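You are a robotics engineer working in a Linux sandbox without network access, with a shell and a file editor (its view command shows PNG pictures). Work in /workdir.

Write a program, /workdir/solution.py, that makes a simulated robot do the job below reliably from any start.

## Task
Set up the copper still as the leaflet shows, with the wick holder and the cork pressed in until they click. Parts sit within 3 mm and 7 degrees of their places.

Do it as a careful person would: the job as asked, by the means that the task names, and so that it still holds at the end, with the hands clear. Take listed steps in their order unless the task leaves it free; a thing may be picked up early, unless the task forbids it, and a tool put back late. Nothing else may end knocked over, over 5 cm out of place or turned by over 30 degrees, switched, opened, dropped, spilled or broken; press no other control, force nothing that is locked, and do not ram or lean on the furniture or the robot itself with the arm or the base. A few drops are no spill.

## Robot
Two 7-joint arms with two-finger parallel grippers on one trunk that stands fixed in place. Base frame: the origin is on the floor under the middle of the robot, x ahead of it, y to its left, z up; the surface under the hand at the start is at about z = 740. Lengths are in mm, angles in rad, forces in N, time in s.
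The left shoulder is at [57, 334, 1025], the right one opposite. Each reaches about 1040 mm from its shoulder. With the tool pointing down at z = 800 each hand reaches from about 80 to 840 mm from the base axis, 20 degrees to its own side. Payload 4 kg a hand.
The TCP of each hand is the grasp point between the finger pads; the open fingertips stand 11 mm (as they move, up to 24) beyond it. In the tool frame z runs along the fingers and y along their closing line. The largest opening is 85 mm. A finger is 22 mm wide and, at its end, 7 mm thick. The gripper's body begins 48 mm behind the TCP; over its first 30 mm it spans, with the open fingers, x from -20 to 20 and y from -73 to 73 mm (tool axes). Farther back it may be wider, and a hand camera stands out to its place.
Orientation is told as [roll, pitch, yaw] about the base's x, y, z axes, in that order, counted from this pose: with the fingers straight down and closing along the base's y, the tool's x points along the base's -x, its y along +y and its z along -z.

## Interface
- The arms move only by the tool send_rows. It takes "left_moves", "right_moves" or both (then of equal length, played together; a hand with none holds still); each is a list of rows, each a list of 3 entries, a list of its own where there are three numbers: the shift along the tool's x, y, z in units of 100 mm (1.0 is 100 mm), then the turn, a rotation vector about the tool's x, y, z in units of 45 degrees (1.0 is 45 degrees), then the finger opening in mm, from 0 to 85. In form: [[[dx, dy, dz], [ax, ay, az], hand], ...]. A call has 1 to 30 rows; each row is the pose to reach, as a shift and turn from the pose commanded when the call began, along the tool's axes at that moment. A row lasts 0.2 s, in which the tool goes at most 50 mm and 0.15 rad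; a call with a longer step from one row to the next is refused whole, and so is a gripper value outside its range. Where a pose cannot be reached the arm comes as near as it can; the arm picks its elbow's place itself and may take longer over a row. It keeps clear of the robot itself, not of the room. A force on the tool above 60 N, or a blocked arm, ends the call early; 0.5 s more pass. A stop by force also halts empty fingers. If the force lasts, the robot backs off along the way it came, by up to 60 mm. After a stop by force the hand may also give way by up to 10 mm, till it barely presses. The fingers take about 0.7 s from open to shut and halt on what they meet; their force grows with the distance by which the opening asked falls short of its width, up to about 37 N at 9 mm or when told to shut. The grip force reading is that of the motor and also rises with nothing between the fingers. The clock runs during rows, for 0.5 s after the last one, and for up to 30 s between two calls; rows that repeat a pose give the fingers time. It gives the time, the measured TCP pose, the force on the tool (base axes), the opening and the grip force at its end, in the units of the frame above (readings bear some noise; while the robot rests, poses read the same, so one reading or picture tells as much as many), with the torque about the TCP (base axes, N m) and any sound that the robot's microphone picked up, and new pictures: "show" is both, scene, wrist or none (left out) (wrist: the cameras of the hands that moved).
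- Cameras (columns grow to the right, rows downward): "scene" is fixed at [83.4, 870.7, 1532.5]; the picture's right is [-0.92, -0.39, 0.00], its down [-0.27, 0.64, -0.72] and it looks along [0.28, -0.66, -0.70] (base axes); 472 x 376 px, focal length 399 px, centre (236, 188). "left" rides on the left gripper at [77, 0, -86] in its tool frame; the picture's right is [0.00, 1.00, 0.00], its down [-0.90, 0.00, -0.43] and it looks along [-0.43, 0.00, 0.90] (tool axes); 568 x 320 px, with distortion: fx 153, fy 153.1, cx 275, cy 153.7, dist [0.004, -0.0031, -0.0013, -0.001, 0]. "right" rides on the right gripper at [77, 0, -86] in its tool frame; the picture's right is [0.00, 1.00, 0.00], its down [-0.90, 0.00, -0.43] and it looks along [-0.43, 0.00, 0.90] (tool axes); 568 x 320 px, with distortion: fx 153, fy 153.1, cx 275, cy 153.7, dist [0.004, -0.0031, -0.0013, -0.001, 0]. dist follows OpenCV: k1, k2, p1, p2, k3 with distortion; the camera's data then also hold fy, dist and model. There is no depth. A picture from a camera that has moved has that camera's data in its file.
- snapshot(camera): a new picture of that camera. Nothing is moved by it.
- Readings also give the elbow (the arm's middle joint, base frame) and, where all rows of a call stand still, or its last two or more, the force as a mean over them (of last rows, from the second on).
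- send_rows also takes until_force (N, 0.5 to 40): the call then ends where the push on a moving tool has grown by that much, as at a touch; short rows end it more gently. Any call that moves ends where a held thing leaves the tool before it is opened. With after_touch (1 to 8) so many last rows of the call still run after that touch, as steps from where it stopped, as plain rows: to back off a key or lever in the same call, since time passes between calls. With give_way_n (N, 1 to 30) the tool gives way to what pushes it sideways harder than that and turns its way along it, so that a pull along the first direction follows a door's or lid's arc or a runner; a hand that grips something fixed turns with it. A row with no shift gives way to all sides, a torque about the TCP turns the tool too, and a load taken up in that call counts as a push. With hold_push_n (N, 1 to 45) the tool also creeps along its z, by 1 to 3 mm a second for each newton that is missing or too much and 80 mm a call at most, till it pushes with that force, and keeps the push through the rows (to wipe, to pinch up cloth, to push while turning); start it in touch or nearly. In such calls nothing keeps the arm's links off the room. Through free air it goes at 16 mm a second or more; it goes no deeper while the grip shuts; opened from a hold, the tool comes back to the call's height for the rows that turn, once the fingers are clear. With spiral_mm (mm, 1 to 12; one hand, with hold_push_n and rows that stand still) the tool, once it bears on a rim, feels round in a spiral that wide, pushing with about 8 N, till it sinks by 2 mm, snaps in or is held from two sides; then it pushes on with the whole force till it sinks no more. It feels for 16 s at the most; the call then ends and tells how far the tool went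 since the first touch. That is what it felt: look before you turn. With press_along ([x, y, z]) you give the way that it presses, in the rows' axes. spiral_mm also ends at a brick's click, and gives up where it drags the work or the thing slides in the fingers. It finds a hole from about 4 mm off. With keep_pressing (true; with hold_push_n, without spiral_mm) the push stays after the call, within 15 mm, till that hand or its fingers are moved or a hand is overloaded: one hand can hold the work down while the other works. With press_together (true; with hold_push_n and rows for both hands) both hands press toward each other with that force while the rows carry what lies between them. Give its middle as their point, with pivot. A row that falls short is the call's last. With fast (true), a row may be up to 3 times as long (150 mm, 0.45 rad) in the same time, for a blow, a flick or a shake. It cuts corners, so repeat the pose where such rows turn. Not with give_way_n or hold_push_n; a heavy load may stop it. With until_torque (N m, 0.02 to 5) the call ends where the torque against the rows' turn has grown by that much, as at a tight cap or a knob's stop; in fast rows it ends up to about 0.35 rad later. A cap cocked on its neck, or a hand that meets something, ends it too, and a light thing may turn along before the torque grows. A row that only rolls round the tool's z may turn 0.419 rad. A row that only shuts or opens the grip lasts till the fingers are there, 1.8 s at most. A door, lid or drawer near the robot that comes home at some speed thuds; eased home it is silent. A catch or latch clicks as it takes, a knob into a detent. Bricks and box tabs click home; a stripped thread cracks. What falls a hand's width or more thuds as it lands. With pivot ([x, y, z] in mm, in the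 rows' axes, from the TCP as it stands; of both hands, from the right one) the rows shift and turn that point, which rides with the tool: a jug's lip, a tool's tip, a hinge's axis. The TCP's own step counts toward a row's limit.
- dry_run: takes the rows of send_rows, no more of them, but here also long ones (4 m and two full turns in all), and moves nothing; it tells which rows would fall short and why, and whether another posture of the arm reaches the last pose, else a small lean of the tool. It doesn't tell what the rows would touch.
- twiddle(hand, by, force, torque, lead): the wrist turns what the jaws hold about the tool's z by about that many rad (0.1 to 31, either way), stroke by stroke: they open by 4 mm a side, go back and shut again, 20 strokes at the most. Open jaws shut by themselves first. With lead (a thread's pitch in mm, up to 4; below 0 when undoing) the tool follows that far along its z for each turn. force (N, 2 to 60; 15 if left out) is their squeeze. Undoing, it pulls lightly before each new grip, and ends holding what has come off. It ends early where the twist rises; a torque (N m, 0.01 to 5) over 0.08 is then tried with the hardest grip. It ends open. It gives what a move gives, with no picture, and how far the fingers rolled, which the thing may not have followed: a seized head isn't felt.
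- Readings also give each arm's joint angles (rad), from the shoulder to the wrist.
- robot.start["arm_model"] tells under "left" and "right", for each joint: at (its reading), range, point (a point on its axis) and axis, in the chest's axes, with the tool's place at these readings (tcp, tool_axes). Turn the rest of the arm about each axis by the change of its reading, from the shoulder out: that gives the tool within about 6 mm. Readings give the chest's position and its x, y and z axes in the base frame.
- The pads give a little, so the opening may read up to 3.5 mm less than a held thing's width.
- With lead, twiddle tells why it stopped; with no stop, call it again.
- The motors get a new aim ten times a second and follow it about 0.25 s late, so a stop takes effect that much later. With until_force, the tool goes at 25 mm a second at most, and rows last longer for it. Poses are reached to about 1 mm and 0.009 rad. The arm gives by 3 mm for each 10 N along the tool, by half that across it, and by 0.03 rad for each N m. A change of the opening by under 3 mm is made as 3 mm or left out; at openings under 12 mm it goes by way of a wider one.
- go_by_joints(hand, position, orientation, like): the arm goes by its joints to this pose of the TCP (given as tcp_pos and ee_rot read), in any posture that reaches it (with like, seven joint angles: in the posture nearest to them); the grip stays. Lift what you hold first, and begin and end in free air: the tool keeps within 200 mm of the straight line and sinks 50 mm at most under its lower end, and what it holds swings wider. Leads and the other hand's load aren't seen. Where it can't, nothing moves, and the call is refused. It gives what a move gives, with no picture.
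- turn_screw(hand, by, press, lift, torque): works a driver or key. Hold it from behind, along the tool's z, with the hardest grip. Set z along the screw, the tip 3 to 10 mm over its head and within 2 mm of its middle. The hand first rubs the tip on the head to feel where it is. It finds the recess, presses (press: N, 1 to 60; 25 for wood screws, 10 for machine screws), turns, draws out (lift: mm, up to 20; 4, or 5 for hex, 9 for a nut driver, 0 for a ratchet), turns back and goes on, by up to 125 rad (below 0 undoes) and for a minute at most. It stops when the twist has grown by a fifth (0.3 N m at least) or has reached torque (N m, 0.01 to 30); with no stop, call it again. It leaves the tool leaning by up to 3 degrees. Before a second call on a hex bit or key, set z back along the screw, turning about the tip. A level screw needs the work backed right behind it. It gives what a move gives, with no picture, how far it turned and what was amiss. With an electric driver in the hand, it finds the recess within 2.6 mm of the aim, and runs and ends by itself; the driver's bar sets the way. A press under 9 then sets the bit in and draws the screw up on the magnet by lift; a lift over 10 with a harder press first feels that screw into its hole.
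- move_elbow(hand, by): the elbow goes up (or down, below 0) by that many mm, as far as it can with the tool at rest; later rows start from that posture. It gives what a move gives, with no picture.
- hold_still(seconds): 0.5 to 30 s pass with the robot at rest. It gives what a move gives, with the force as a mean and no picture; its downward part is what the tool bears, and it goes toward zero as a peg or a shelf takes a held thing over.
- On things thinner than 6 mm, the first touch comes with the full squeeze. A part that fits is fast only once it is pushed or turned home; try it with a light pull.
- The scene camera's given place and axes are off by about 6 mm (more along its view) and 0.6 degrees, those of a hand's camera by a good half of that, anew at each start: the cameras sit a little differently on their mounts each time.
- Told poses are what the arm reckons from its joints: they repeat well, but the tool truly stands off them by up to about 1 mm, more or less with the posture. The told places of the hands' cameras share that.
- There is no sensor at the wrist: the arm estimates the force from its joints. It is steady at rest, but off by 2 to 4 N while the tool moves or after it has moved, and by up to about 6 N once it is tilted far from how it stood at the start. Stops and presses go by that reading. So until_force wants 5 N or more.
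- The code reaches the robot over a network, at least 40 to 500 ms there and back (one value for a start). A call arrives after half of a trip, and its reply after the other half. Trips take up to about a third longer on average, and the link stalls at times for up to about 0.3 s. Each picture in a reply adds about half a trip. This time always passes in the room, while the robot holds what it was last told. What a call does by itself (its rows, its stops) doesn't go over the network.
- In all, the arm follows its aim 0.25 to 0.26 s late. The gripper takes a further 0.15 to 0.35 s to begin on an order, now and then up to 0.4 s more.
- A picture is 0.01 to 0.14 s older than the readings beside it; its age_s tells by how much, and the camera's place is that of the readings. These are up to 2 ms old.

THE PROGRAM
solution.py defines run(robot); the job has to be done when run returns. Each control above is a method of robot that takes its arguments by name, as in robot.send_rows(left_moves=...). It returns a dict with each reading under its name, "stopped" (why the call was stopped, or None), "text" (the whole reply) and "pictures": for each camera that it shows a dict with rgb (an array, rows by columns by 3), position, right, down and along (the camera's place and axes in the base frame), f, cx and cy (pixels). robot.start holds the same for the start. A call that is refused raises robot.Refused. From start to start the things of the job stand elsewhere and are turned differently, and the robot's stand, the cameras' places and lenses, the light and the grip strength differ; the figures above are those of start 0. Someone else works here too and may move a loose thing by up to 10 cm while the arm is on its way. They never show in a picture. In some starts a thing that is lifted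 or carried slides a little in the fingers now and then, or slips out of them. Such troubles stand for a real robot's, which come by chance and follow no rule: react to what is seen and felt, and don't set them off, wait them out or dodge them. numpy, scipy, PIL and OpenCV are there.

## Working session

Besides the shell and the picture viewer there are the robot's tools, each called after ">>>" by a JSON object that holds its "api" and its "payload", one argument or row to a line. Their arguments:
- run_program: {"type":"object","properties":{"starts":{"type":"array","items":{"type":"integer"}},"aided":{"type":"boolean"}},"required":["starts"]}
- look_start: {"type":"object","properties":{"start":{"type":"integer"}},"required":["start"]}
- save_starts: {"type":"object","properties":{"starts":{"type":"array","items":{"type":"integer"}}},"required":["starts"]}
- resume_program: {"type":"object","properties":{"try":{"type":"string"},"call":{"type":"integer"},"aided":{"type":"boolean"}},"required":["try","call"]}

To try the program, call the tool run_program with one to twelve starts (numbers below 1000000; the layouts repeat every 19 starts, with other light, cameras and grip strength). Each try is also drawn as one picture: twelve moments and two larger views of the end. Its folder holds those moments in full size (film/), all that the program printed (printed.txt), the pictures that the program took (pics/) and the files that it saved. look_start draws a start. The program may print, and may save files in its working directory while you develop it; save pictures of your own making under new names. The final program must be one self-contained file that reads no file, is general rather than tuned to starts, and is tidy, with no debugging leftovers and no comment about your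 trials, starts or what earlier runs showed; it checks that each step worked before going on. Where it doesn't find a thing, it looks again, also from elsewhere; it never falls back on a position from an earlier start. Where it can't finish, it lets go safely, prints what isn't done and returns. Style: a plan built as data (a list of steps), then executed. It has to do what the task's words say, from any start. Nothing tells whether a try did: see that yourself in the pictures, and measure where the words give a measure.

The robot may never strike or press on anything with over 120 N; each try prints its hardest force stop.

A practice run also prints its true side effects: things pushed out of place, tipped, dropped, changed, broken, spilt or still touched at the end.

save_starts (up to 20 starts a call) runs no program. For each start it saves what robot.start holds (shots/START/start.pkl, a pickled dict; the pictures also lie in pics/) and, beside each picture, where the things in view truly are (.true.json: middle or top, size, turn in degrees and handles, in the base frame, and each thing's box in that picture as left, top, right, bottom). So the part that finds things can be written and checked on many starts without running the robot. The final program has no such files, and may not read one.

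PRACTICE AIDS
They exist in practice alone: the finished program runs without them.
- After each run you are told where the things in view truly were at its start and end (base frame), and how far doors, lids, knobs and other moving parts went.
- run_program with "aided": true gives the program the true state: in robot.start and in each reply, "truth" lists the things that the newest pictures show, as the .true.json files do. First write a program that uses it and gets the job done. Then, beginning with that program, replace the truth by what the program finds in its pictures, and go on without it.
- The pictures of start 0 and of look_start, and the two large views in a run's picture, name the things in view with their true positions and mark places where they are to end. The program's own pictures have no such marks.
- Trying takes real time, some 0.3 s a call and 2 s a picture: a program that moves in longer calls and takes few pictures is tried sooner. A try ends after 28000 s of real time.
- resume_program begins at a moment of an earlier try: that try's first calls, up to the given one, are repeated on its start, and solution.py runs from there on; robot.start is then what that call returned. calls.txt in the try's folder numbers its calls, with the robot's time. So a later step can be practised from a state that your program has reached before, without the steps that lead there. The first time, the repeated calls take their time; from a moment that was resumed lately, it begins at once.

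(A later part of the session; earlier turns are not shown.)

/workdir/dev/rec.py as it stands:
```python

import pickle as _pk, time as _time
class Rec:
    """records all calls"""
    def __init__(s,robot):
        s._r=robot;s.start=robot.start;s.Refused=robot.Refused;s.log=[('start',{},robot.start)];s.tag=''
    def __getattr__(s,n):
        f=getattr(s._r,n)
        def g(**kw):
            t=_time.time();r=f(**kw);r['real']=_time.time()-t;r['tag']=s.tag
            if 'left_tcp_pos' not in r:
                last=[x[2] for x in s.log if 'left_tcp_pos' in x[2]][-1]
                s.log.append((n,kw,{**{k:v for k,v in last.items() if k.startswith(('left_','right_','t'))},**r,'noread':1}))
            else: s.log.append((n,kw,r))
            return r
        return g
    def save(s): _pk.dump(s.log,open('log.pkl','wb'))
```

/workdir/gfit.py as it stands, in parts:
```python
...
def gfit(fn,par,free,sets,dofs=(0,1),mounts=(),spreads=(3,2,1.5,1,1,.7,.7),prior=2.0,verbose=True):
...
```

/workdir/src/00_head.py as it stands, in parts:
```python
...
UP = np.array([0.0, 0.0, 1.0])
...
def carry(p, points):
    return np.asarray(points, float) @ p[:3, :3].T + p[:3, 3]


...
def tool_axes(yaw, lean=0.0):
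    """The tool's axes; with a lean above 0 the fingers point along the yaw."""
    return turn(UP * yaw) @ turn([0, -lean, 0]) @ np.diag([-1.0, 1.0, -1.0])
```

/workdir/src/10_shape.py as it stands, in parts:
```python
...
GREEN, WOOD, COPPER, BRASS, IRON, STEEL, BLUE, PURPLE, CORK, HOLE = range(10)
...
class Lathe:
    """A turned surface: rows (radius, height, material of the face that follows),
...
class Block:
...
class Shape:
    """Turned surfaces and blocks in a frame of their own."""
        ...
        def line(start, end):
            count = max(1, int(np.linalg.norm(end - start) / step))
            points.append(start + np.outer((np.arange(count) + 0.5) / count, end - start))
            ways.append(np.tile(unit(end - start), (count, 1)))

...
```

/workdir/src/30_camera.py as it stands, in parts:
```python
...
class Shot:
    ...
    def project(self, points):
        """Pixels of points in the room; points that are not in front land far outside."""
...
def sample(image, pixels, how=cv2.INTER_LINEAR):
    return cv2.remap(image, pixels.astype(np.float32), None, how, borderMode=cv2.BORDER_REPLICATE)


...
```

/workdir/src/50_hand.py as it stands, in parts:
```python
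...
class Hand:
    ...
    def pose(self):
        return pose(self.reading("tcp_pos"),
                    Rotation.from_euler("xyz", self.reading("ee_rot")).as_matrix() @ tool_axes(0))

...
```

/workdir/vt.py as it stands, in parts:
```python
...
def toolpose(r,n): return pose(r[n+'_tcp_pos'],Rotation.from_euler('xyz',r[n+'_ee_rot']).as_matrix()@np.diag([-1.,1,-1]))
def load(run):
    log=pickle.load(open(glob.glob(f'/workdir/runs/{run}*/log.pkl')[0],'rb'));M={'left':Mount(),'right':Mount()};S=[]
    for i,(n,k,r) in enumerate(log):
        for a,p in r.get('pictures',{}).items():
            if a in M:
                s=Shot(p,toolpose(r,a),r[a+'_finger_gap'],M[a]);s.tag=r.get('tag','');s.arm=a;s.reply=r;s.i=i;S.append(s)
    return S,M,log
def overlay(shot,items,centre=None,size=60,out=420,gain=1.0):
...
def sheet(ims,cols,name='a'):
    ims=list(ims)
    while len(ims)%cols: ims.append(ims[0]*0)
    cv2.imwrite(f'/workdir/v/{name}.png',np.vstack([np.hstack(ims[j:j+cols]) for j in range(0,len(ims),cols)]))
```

View /workdir/v/a.png

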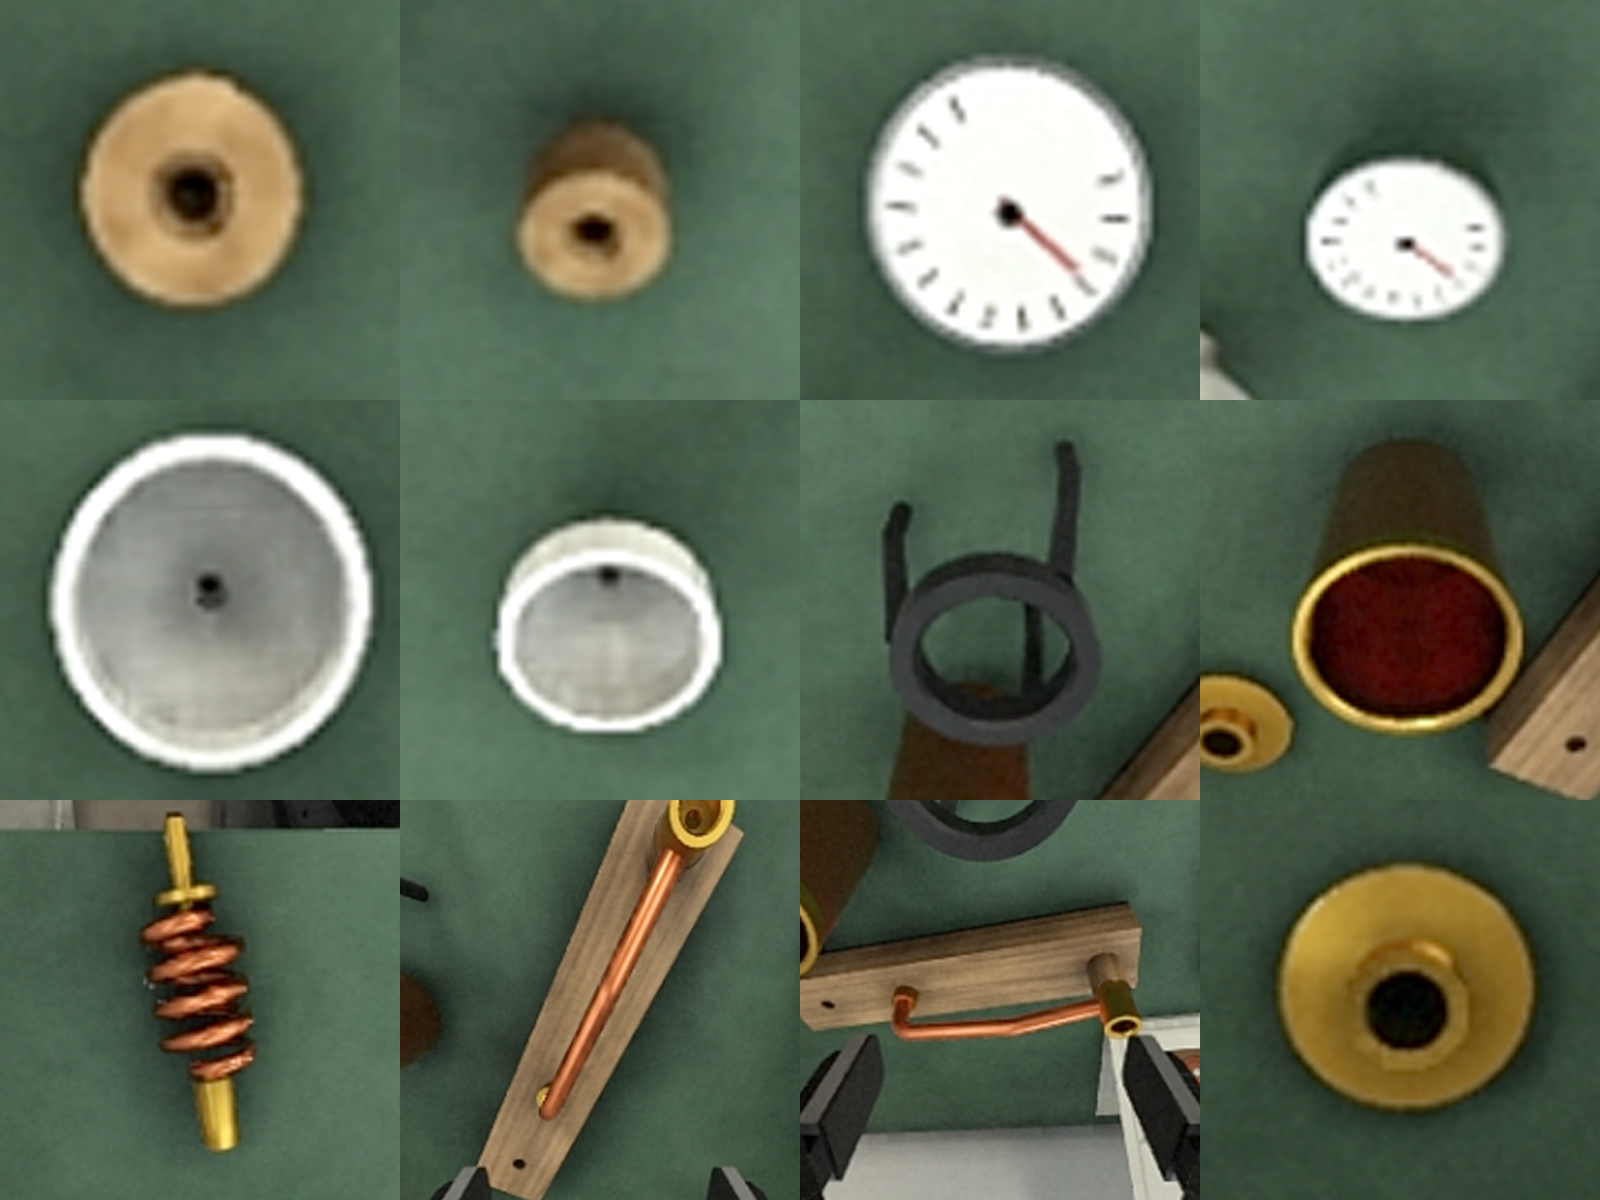

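```bash
cd /workdir; cat > t3.py <<'E'
from gfit import *
fL=pickle.load(open('fixL0.pkl','rb'));fR=pickle.load(open('fixR0.pkl','rb'))
A=[]
for r in('005','006','007'):
    S,M,log=load(r);M['left'].fix=fL;M['right'].fix=fR
    A.append([s for s in S if not(r=='005' and s.arm=='right')])
def tipz(g): return 11+np.sqrt(57.15**2-(g/2-4.9)**2)-43
B,C=BRASS,COPPER
def lathe(rows):
    names=[];par={}
    def fn(**p):
        return Shape(Lathe([tuple(p.get(v,par.get(v)) if isinstance(v,str) else v for v in row[:2])+(row[2],) for row in rows]))
    return fn
D={
'lamp':([(0,0,B),(22,0,B),(22,'a',B),('b','c',B),('n','d',B),('n',27,B),('e',27,B),('i',25.8,HOLE),('i',19,HOLE),(0,19,HOLE)],dict(a=11,b=19,c=15,n=9.5,d=19,e=7,i=5.5),[465,602],44,5),
'boiler':([(0,0,C),('f',0,C),('f','a',C),('g','a',C),('b',15,C),('c',23,C),(49,31,C),('d',39,C),('e',46,C),(29,'h',B),(29,69,B),('i',69,B),('j',67.5,B),('j','k',B),('l','k',HOLE),('l',53,HOLE),(0,53,HOLE)],dict(f=34,a=6,g=38,b=45,c=48,d=47,e=41,h=54,i=27.5,j=26.5,k=57,l=22),[491,336],58,55),
'column':([(0,0,B),('f',0,B),('f','a',B),(29,'a',C),(29,56,C),('i',56,C),('i','k',C),('l','k',HOLE),(0,'k',HOLE)],dict(f=26,a=8,i=26.5,k=10,l=19),[383,351],58,32),
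'dome':([(0,0,B),('f',0,B),('f','a',B),('g','a',C),('b',17,C),(35,24,C),('c',30,C),('d',36,C),('n','h',B),('n',60,B),('e',60,B),('i',58.8,HOLE),('i',50,HOLE),(0,50,HOLE)],dict(f=26,a=8,g=29,b=33.5,c=33,d=27,n=10.3,h=46,e=7,i=5.8),[296,514],21,48),
'basket':([(0,0,STEEL),(24,0,STEEL),(24,'a',PURPLE),('n','a',STEEL),('n',46,STEEL),(0,46,STEEL)],dict(a=23,n=6),[434,524],12,28),
'plate':([(0,0,STEEL),(26,0,STEEL),(26,'a',STEEL),('n','a',STEEL),('n',17,STEEL),(0,17,STEEL)],dict(a=2,n=6),[300,328],12,4),
'can':([(0,0,C),('f',0,C),('f','a',C),(29,'a',C),(29,'h',B),(29.5,'h',B),(29.5,94,B),('e',94,B),('i',92.5,C),('i',10,C),(0,10,C)],dict(f=20,a=6,h=89,e=27.5,i=26.5),[479,-247],59,72),
'flask':([(0,0,BLUE),(17,0,BLUE),(17,'a',BLUE),('n','b',BLUE),('n',50,BLUE),('i',50,HOLE),('i',40,HOLE),(0,40,HOLE)],dict(a=33,n=8,b=42,i=5),[217,224],0,0),
'funnel':([(0,0,STEEL),(4,0,STEEL),(4,12,STEEL),(17,'a',STEEL),(17,33,STEEL),('i',33,STEEL),('i','a',STEEL),(2,13,STEEL)],dict(a=25,i=15),[389,-20],0,0),
'cork':([(0,0,CORK),(5.5,0,CORK),(5.5,'a',CORK),('n','a',CORK),('n','h',CORK),('e','h',CORK),('i',20,HOLE),(0,20,HOLE)],dict(a=8,n=10,h=22,e=4,i=2.5),[349,115],0,0),
'thermo':([(0,0,STEEL),(2,0,STEEL),(2,20,STEEL),('n',20,STEEL),('n','h',STEEL),(0,'h',STEEL)],dict(n=15,h=32),[399,45],0,0),
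'lid':([(0,0,B),(26,0,B),(26,'a',B),('r','a',B),('r','b',B),('n','b',B),('n','h',B),('i','h',HOLE),('i',8,HOLE),(0,8,HOLE)],dict(a=5,r=29.5,b=9,n=13,h=20,i=9),[467,-382],0,0),
}
ims=[]
for name in sys.argv[1:]:
    rows,par,xy,w,tip=D[name];fn=lathe(rows)
    table=[s for s in A[0]+A[2] if s.tag==name]
    if name=='lid': table+=[A[2][16]]
    st=[[pose([*xy,740]),table,(0,1) if name in('cork','thermo','lid') else (0,1,2)]]
    for s in A[2]:
        if s.tag in(name+'_hand',name+'_side'):
            h=s.arm if s.tag.endswith('hand') else {'left':'right','right':'left'}[s.arm]
            st.append([toolpose(s.reply,h)@pose([0,0,tip+tipz(w)],tool_axes(0)),[s],(0,1,2)])
    print(name)
    gfit(fn,par,[],st,spreads=(4,3,2,1.5),verbose=False)
    par=gfit(fn,par,list(par),st,spreads=(3,2,2,1.5,1.5,1,1,.7))
    sh=fn(**par);pairs=[(s,t[0]) for t in st for s in t[1]]
    for s,pl in (pairs[1:2]+pairs[-2:] if len(st)>1 else pairs[:2]):
        ims.append(overlay(s,[(sh,pl)],None,2.6*sh.reach*153/np.linalg.norm(s.eye-carry(pl,sh.middle))*1.15,300))
sheet(ims,6)
E
python3 t3.py lamp boiler column dome basket can plate flask funnel cork thermo lid | grep -v '^   '
```

```text
lamp
a=6.84(1.1) b=20.47(0.1) c=16.19(0.2) n=10.23(0.1) d=18.91(0.2) e=7.11(0.1) i=7.08(0.2) rms 0.32
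boiler
f=38.09(0.3) a=7.10(0.2) g=43.52(0.2) b=46.59(0.2) c=48.50(0.2) d=45.15(0.2) e=39.32(0.3) h=52.98(0.1) i=27.32(0.1) j=26.82(0.1) k=55.24(0.1) l=22.86(0.1) rms 0.34
column
f=25.48(0.2) a=9.90(0.1) i=27.25(0.1) k=9.74(0.2) l=19.61(0.2) rms 0.31
dome
f=26.47(0.3) a=4.86(0.4) g=29.21(0.4) b=33.12(0.2) c=32.32(0.2) d=28.02(0.3) n=10.42(0.1) h=46.86(0.3) e=6.58(0.1) i=6.69(0.2) rms 0.41
basket
a=23.31(0.2) n=5.82(0.1) rms 0.4
can
f=19.90(0.3) a=7.76(0.1) h=93.64(0.3) e=27.01(0.1) i=26.84(0.1) rms 0.26
plate
a=-0.07(0.6) n=6.01(0.1) rms 0.42
flask
a=33.12(1.1) n=5.48(0.2) b=42.03(1.5) i=5.39(0.2) rms 0.27
funnel
a=24.01(0.7) i=15.05(0.1) rms 0.27
cork
a=8.89(1.0) n=9.53(0.1) h=21.35(0.5) e=3.81(0.2) i=2.51(0.2) rms 0.2
thermo
n=14.41(0.1) h=31.65(0.6) rms 0.33
lid
a=7.09(0.9) r=29.53(0.2) b=8.22(0.8) n=13.81(0.3) h=19.29(1.0) i=9.45(0.2) rms 0.28
```

View /workdir/v/a.png

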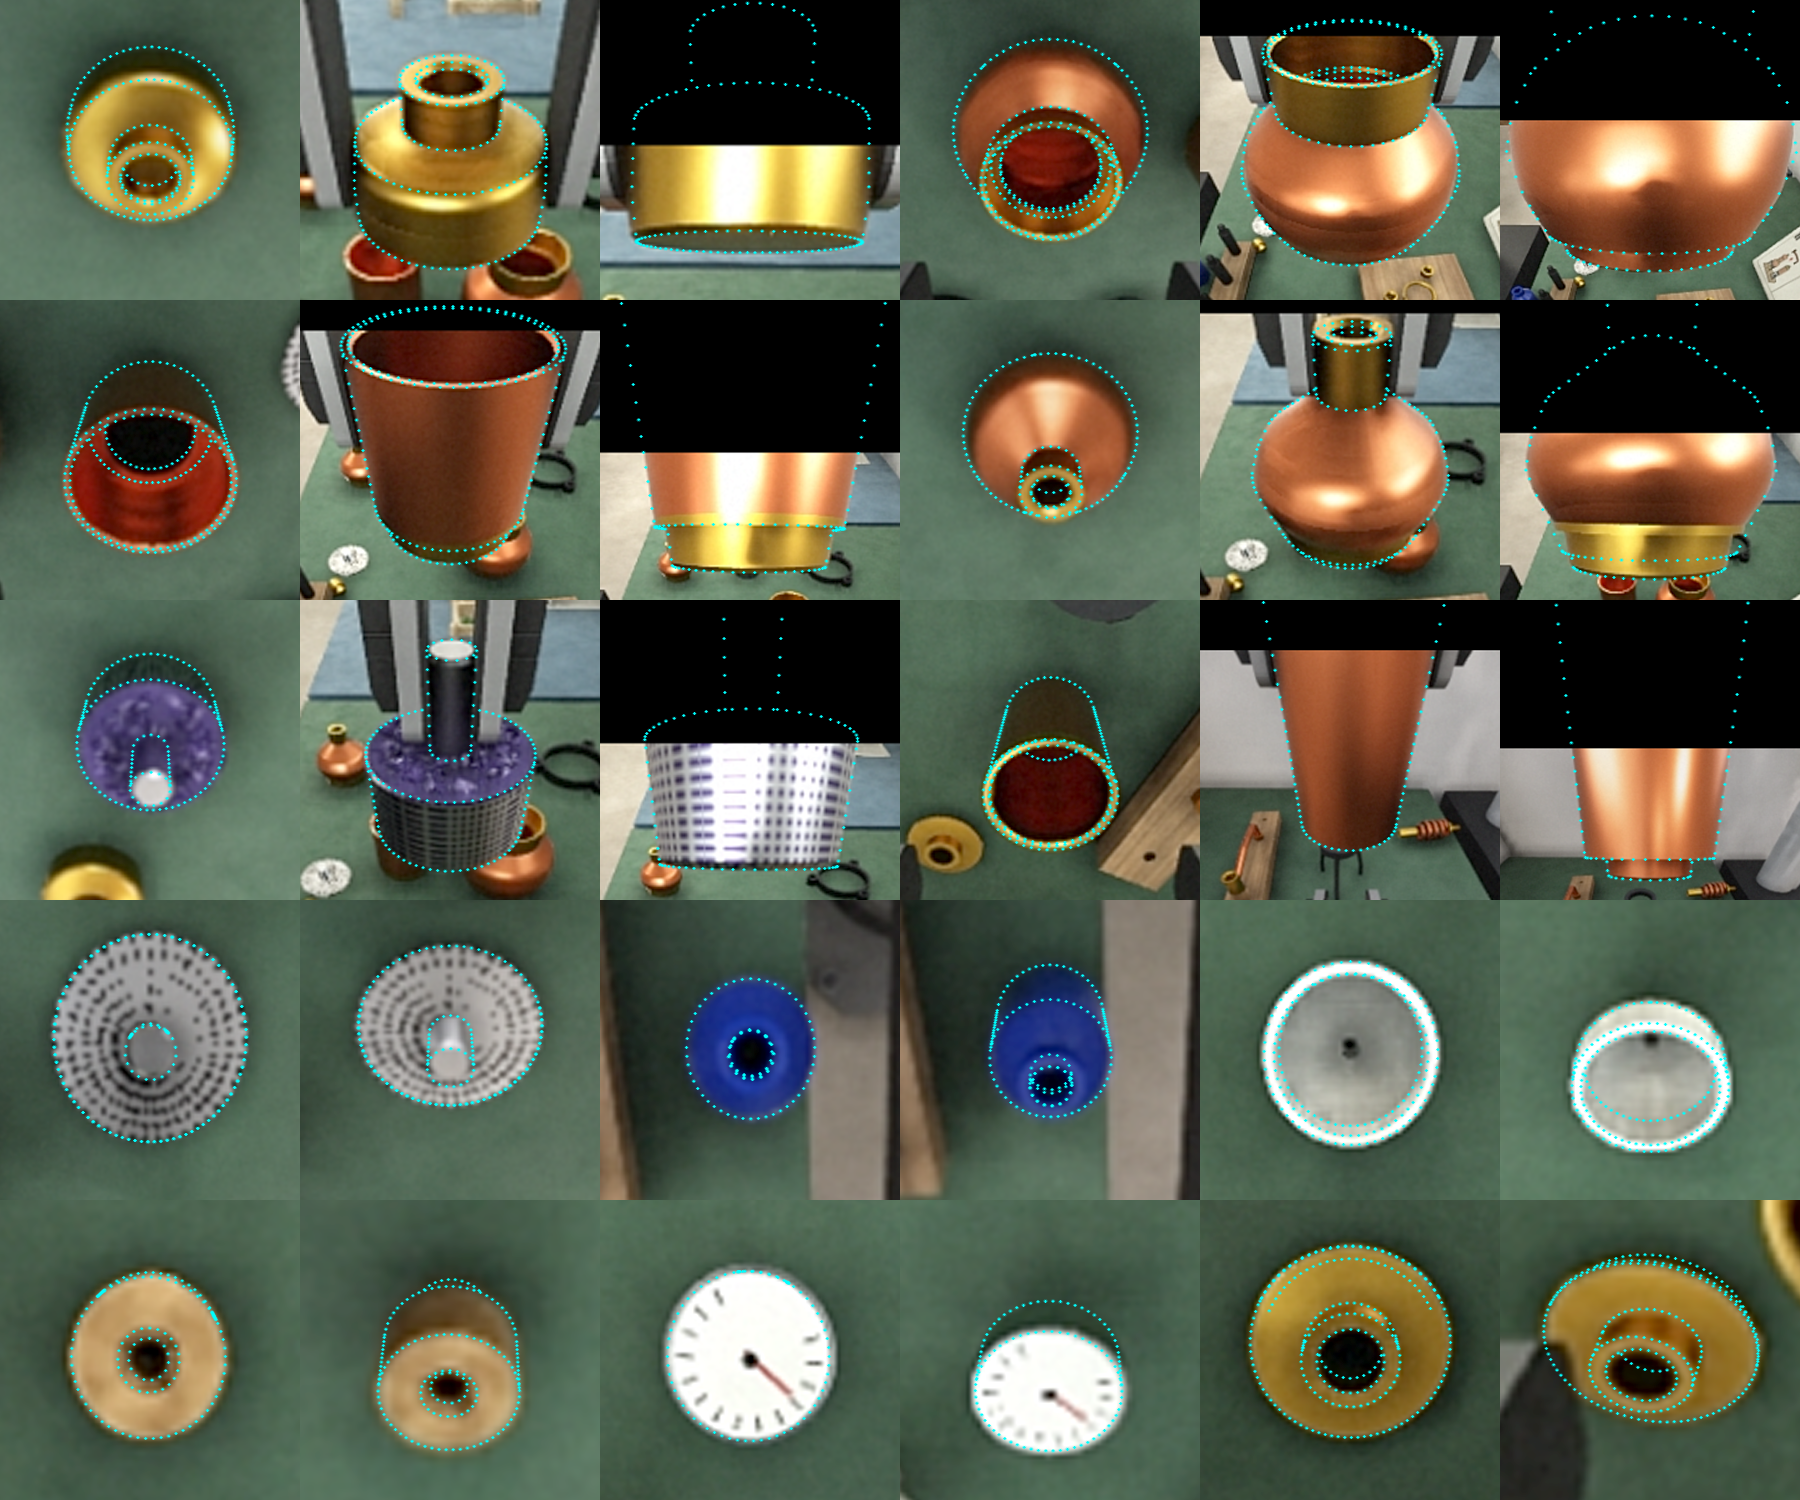

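```bash
cd /workdir; cat > src/20_models.py <<'E'

# ---------------------------------------------------------------- the parts

def turned(*rows):
    return Shape(Lathe(list(rows)))


def thirds(radius, x=0.0, z=0.0):
    return [np.array([x + radius * np.cos(a), radius * np.sin(a), z]) for a in np.radians([90, 210, 330])]


def collar(outer, inner, low, high, material, origin=(0, 0, 0), chamfer=0.0):
    bore = [(inner + chamfer, high, material), (inner, high - chamfer, HOLE)] if chamfer else [(inner, high, material)]
    return Lathe([(outer, low, material), (outer, high, material), *bore, (inner, low, HOLE)], origin)


BOILER_X, COOLER_X = -62.0, 72.0
BOARD = Shape(
    Block((-135, -70, 0), (135, 70, 17.5), WOOD),
    collar(25.7, 23.4, 17.5, 21.5, BRASS, (BOILER_X, 0, 0)),
    collar(20.8, 18.4, 17.5, 21.5, BRASS, (COOLER_X, 0, 0)),
    *[collar(9, 5, 17.5, 32, BRASS, at, 1.5) for at in thirds(52, BOILER_X)],
    *[collar(8.2, 4.6, 17.5, 26, BRASS, at, 1.5) for at in thirds(38, COOLER_X)])
LAMP = turned((0, 0, BRASS), (22, 0, BRASS), (22, 13, BRASS), (20.5, 16, BRASS), (10.2, 19, BRASS),
              (10.2, 27, BRASS), (7, 27, HOLE), (7, 18, HOLE), (0, 18, HOLE))
FLASK = turned((0, 0, BLUE), (17, 0, BLUE), (17, 32, BLUE), (15, 36, BLUE), (9, 42, BLUE), (9, 50, BLUE),
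               (5.4, 50, HOLE), (5.4, 30, HOLE), (0, 30, HOLE))
FUNNEL = turned((0, 0, STEEL), (4, 0, STEEL), (4, 12, STEEL), (17, 24, STEEL), (17, 33, STEEL),
                (15, 33, STEEL), (15, 26, STEEL), (9, 17, STEEL), (0, 13, STEEL))
BOILER = turned((0, 0, COPPER), (38, 0, COPPER), (38, 7, COPPER), (43.5, 7, COPPER), (46.6, 15, COPPER),
                (48.5, 23, COPPER), (49, 31, COPPER), (45.2, 39, COPPER), (39.3, 46, COPPER), (29, 53, BRASS),
                (29, 69, BRASS), (27, 69, BRASS), (26.8, 55.2, BRASS), (22.9, 55.2, COPPER), (0, 55, COPPER))
SIEVE = turned((0, 0, STEEL), (25.5, 0, STEEL), (25.5, 2, STEEL), (6, 2, STEEL), (6, 17, STEEL), (0, 17, STEEL))
COLUMN = turned((19.6, 0, BRASS), (25.5, 0, BRASS), (25.5, 10, BRASS), (29, 10, COPPER), (29, 56, COPPER),
                (27, 56, COPPER), (27, 10, COPPER), (19.6, 10, HOLE), (19.6, 0, HOLE))
BASKET = turned((0, 0, STEEL), (24, 0, HOLE), (24, 23.3, PURPLE), (6, 23.3, HOLE), (6, 46, STEEL), (0, 46, STEEL))
DOME = turned((0, 0, BRASS), (25.5, 0, BRASS), (25.5, 8, BRASS), (29, 8, COPPER), (33.1, 17, COPPER),
              (35, 24, COPPER), (32.3, 30, COPPER), (28, 36, COPPER), (10.4, 46.9, BRASS), (10.4, 60, BRASS),
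              (6.6, 60, HOLE), (6.6, 48, HOLE), (0, 48, HOLE))
CAN = turned((0, 0, COPPER), (20, 0, COPPER), (20, 8, COPPER), (29, 8, COPPER), (29.3, 94, BRASS),
             (26.9, 94, COPPER), (26.9, 10, COPPER), (0, 10, COPPER))
LID = turned((9.4, 0, BRASS), (25.5, 0, BRASS), (25.5, 6, BRASS), (29.5, 6, BRASS), (29.5, 8.5, BRASS),
             (13.8, 8.5, BRASS), (13.8, 19.5, BRASS), (9.4, 19.5, HOLE), (9.4, 0, HOLE))
CORK_SHAPE = turned((0, 0, CORK), (5.5, 0, CORK), (5.5, 8, CORK), (9.5, 8, CORK), (9.5, 21.5, CORK),
                    (3.8, 21.5, CORK), (2.5, 20, HOLE), (0, 20, HOLE))
THERMOMETER = turned((0, 0, STEEL), (2, 0, STEEL), (2, 20, STEEL), (14.6, 20, STEEL), (14.6, 31.7, STEEL),
                     (0, 31.7, STEEL))

E
cat > t4.py <<'E'
import sys;sys.argv=sys.argv[:1]
exec(open('t3.py').read().split("D={")[0])
def plane(s,o,ex,ey,xr,yr,k=4):
    X,Y=np.meshgrid(np.arange(*xr,1/k),np.arange(yr[1],yr[0],-1/k))
    im=sample(s.rgb[...,::-1].copy(),s.project(np.array(o)+X[...,None]*ex+Y[...,None]*np.array(ey)),cv2.INTER_CUBIC)
    im=(255*(im/255.)**.6).astype('u1')
    for x in range(int(np.ceil(xr[0]/10))*10,xr[1],10):
        u=int((x-xr[0])*k);cv2.line(im,(u,0),(u,12 if x%50==0 else 6),(255,255,255))
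        for y in range(int(np.ceil(yr[0]/10))*10,yr[1],10): cv2.circle(im,(u,int((yr[1]-y)*k)),1,(255,255,0) if x and y else (0,0,255),-1)
    return im
def pad(ims):
    H=max(i.shape[0] for i in ims);return np.hstack([np.pad(i,((0,H-i.shape[0]),(0,4),(0,0))) for i in ims])
def stack(rows,name='a'):
    W=max(r.shape[1] for r in rows);cv2.imwrite(f'v/{name}.png',np.vstack([np.pad(r,((0,4),(0,W-r.shape[1]),(0,0))) for r in rows]))
def e(deg): return np.array([np.cos(np.radians(deg)),np.sin(np.radians(deg)),0])
if __name__=='__main__':
    S=A[2];w=[s for s in A[0] if s.tag=='plate'][1];lg=[s for s in A[0] if s.tag=='leg']
    rg=[s for s in A[0] if s.tag=='ring']
    stack([pad([plane(S[20],[580,-161,740],e(-84),UP,(-95,140),(0,100)),plane(S[17],[262,-265,760],e(9),e(99),(-70,70),(-30,30),5)]),
      pad([plane(w,[299,284,749],e(0),e(90),(-25,25),(-25,25),8),plane(rg[1],[605,539,752],e(-30),e(60),(-65,65),(-65,65),3),plane(S[27],[275,203,740],e(0),UP,(-30,30),(0,90),4),plane(lg[1],[275,203,740],e(0),UP,(-30,30),(0,90),4),plane(S[13],[439,-152,832],e(-7),e(83),(-45,45),(-45,45),4)])])
E
python3 t4.py
```

```text
(no output)
```

View /workdir/v/a.png

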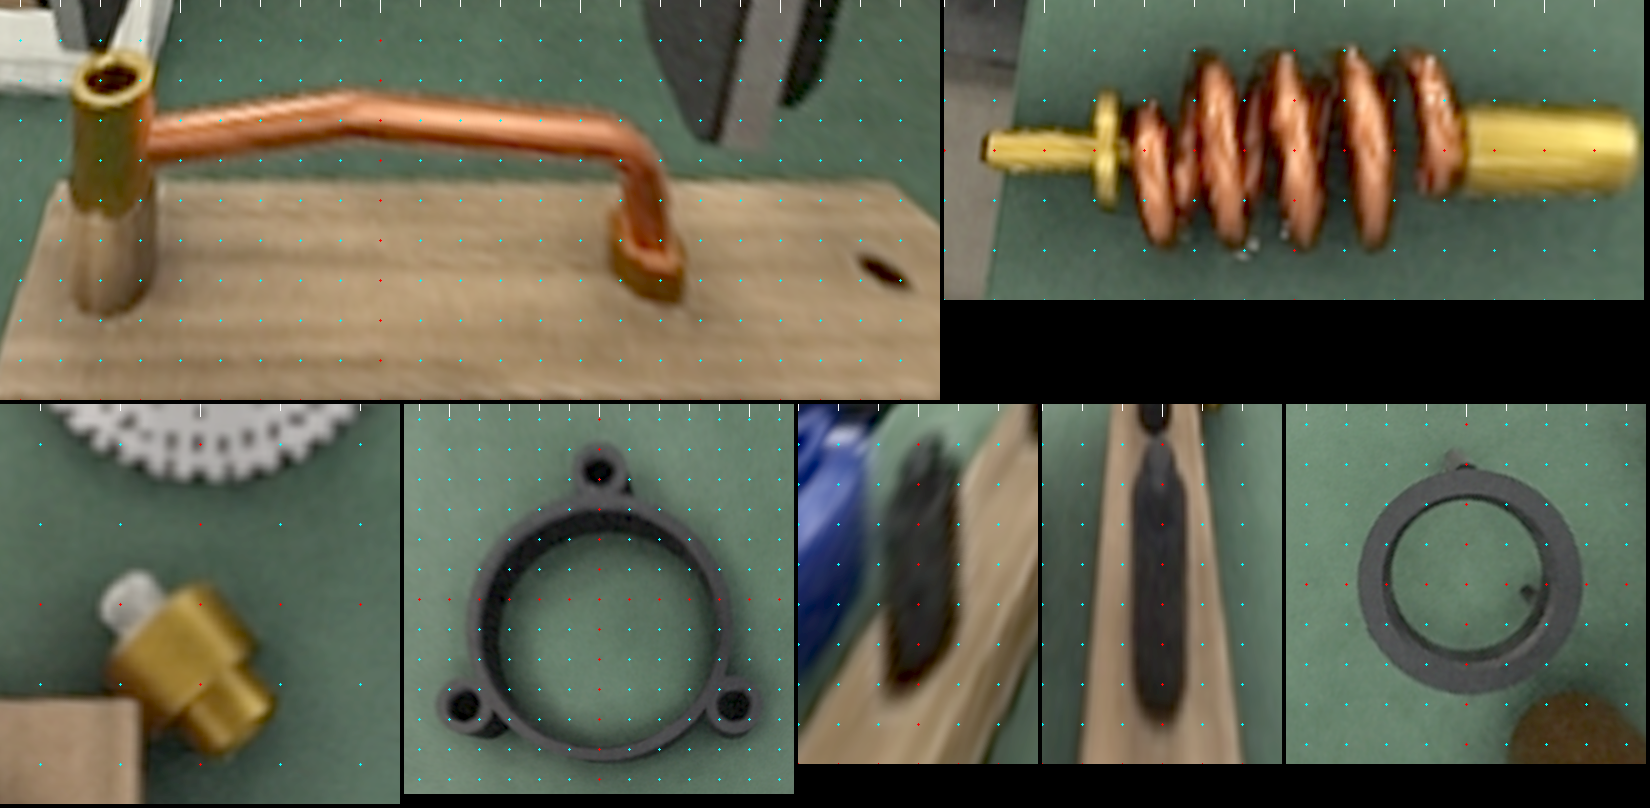

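```bash
cd /workdir; ls; wc -l src/* dev/*; cat mk.sh
```

```text
__pycache__
dev
fake.py
fixL0.pkl
fixR0.pkl
gfit.py
kin.py
leaf.py
mk.sh
pics
runs
shots
solution.py
src
start0
t1.py
t2.py
t3.py
t4.py
tri.py
v
vt.py
   73 src/00_head.py
  125 src/10_shape.py
   48 src/20_models.py
    4 src/29_tmp.py
  100 src/30_camera.py
  114 src/50_hand.py
   46 dev/base.py
   16 dev/e1.py
   20 dev/e2.py
   36 dev/e3.py
   51 dev/e4.py
   17 dev/rec.py
  650 total
#!/bin/bash
cd /workdir; cat src/*.py dev/rec.py "$@" > solution.py; python3 -m py_compile solution.py
```

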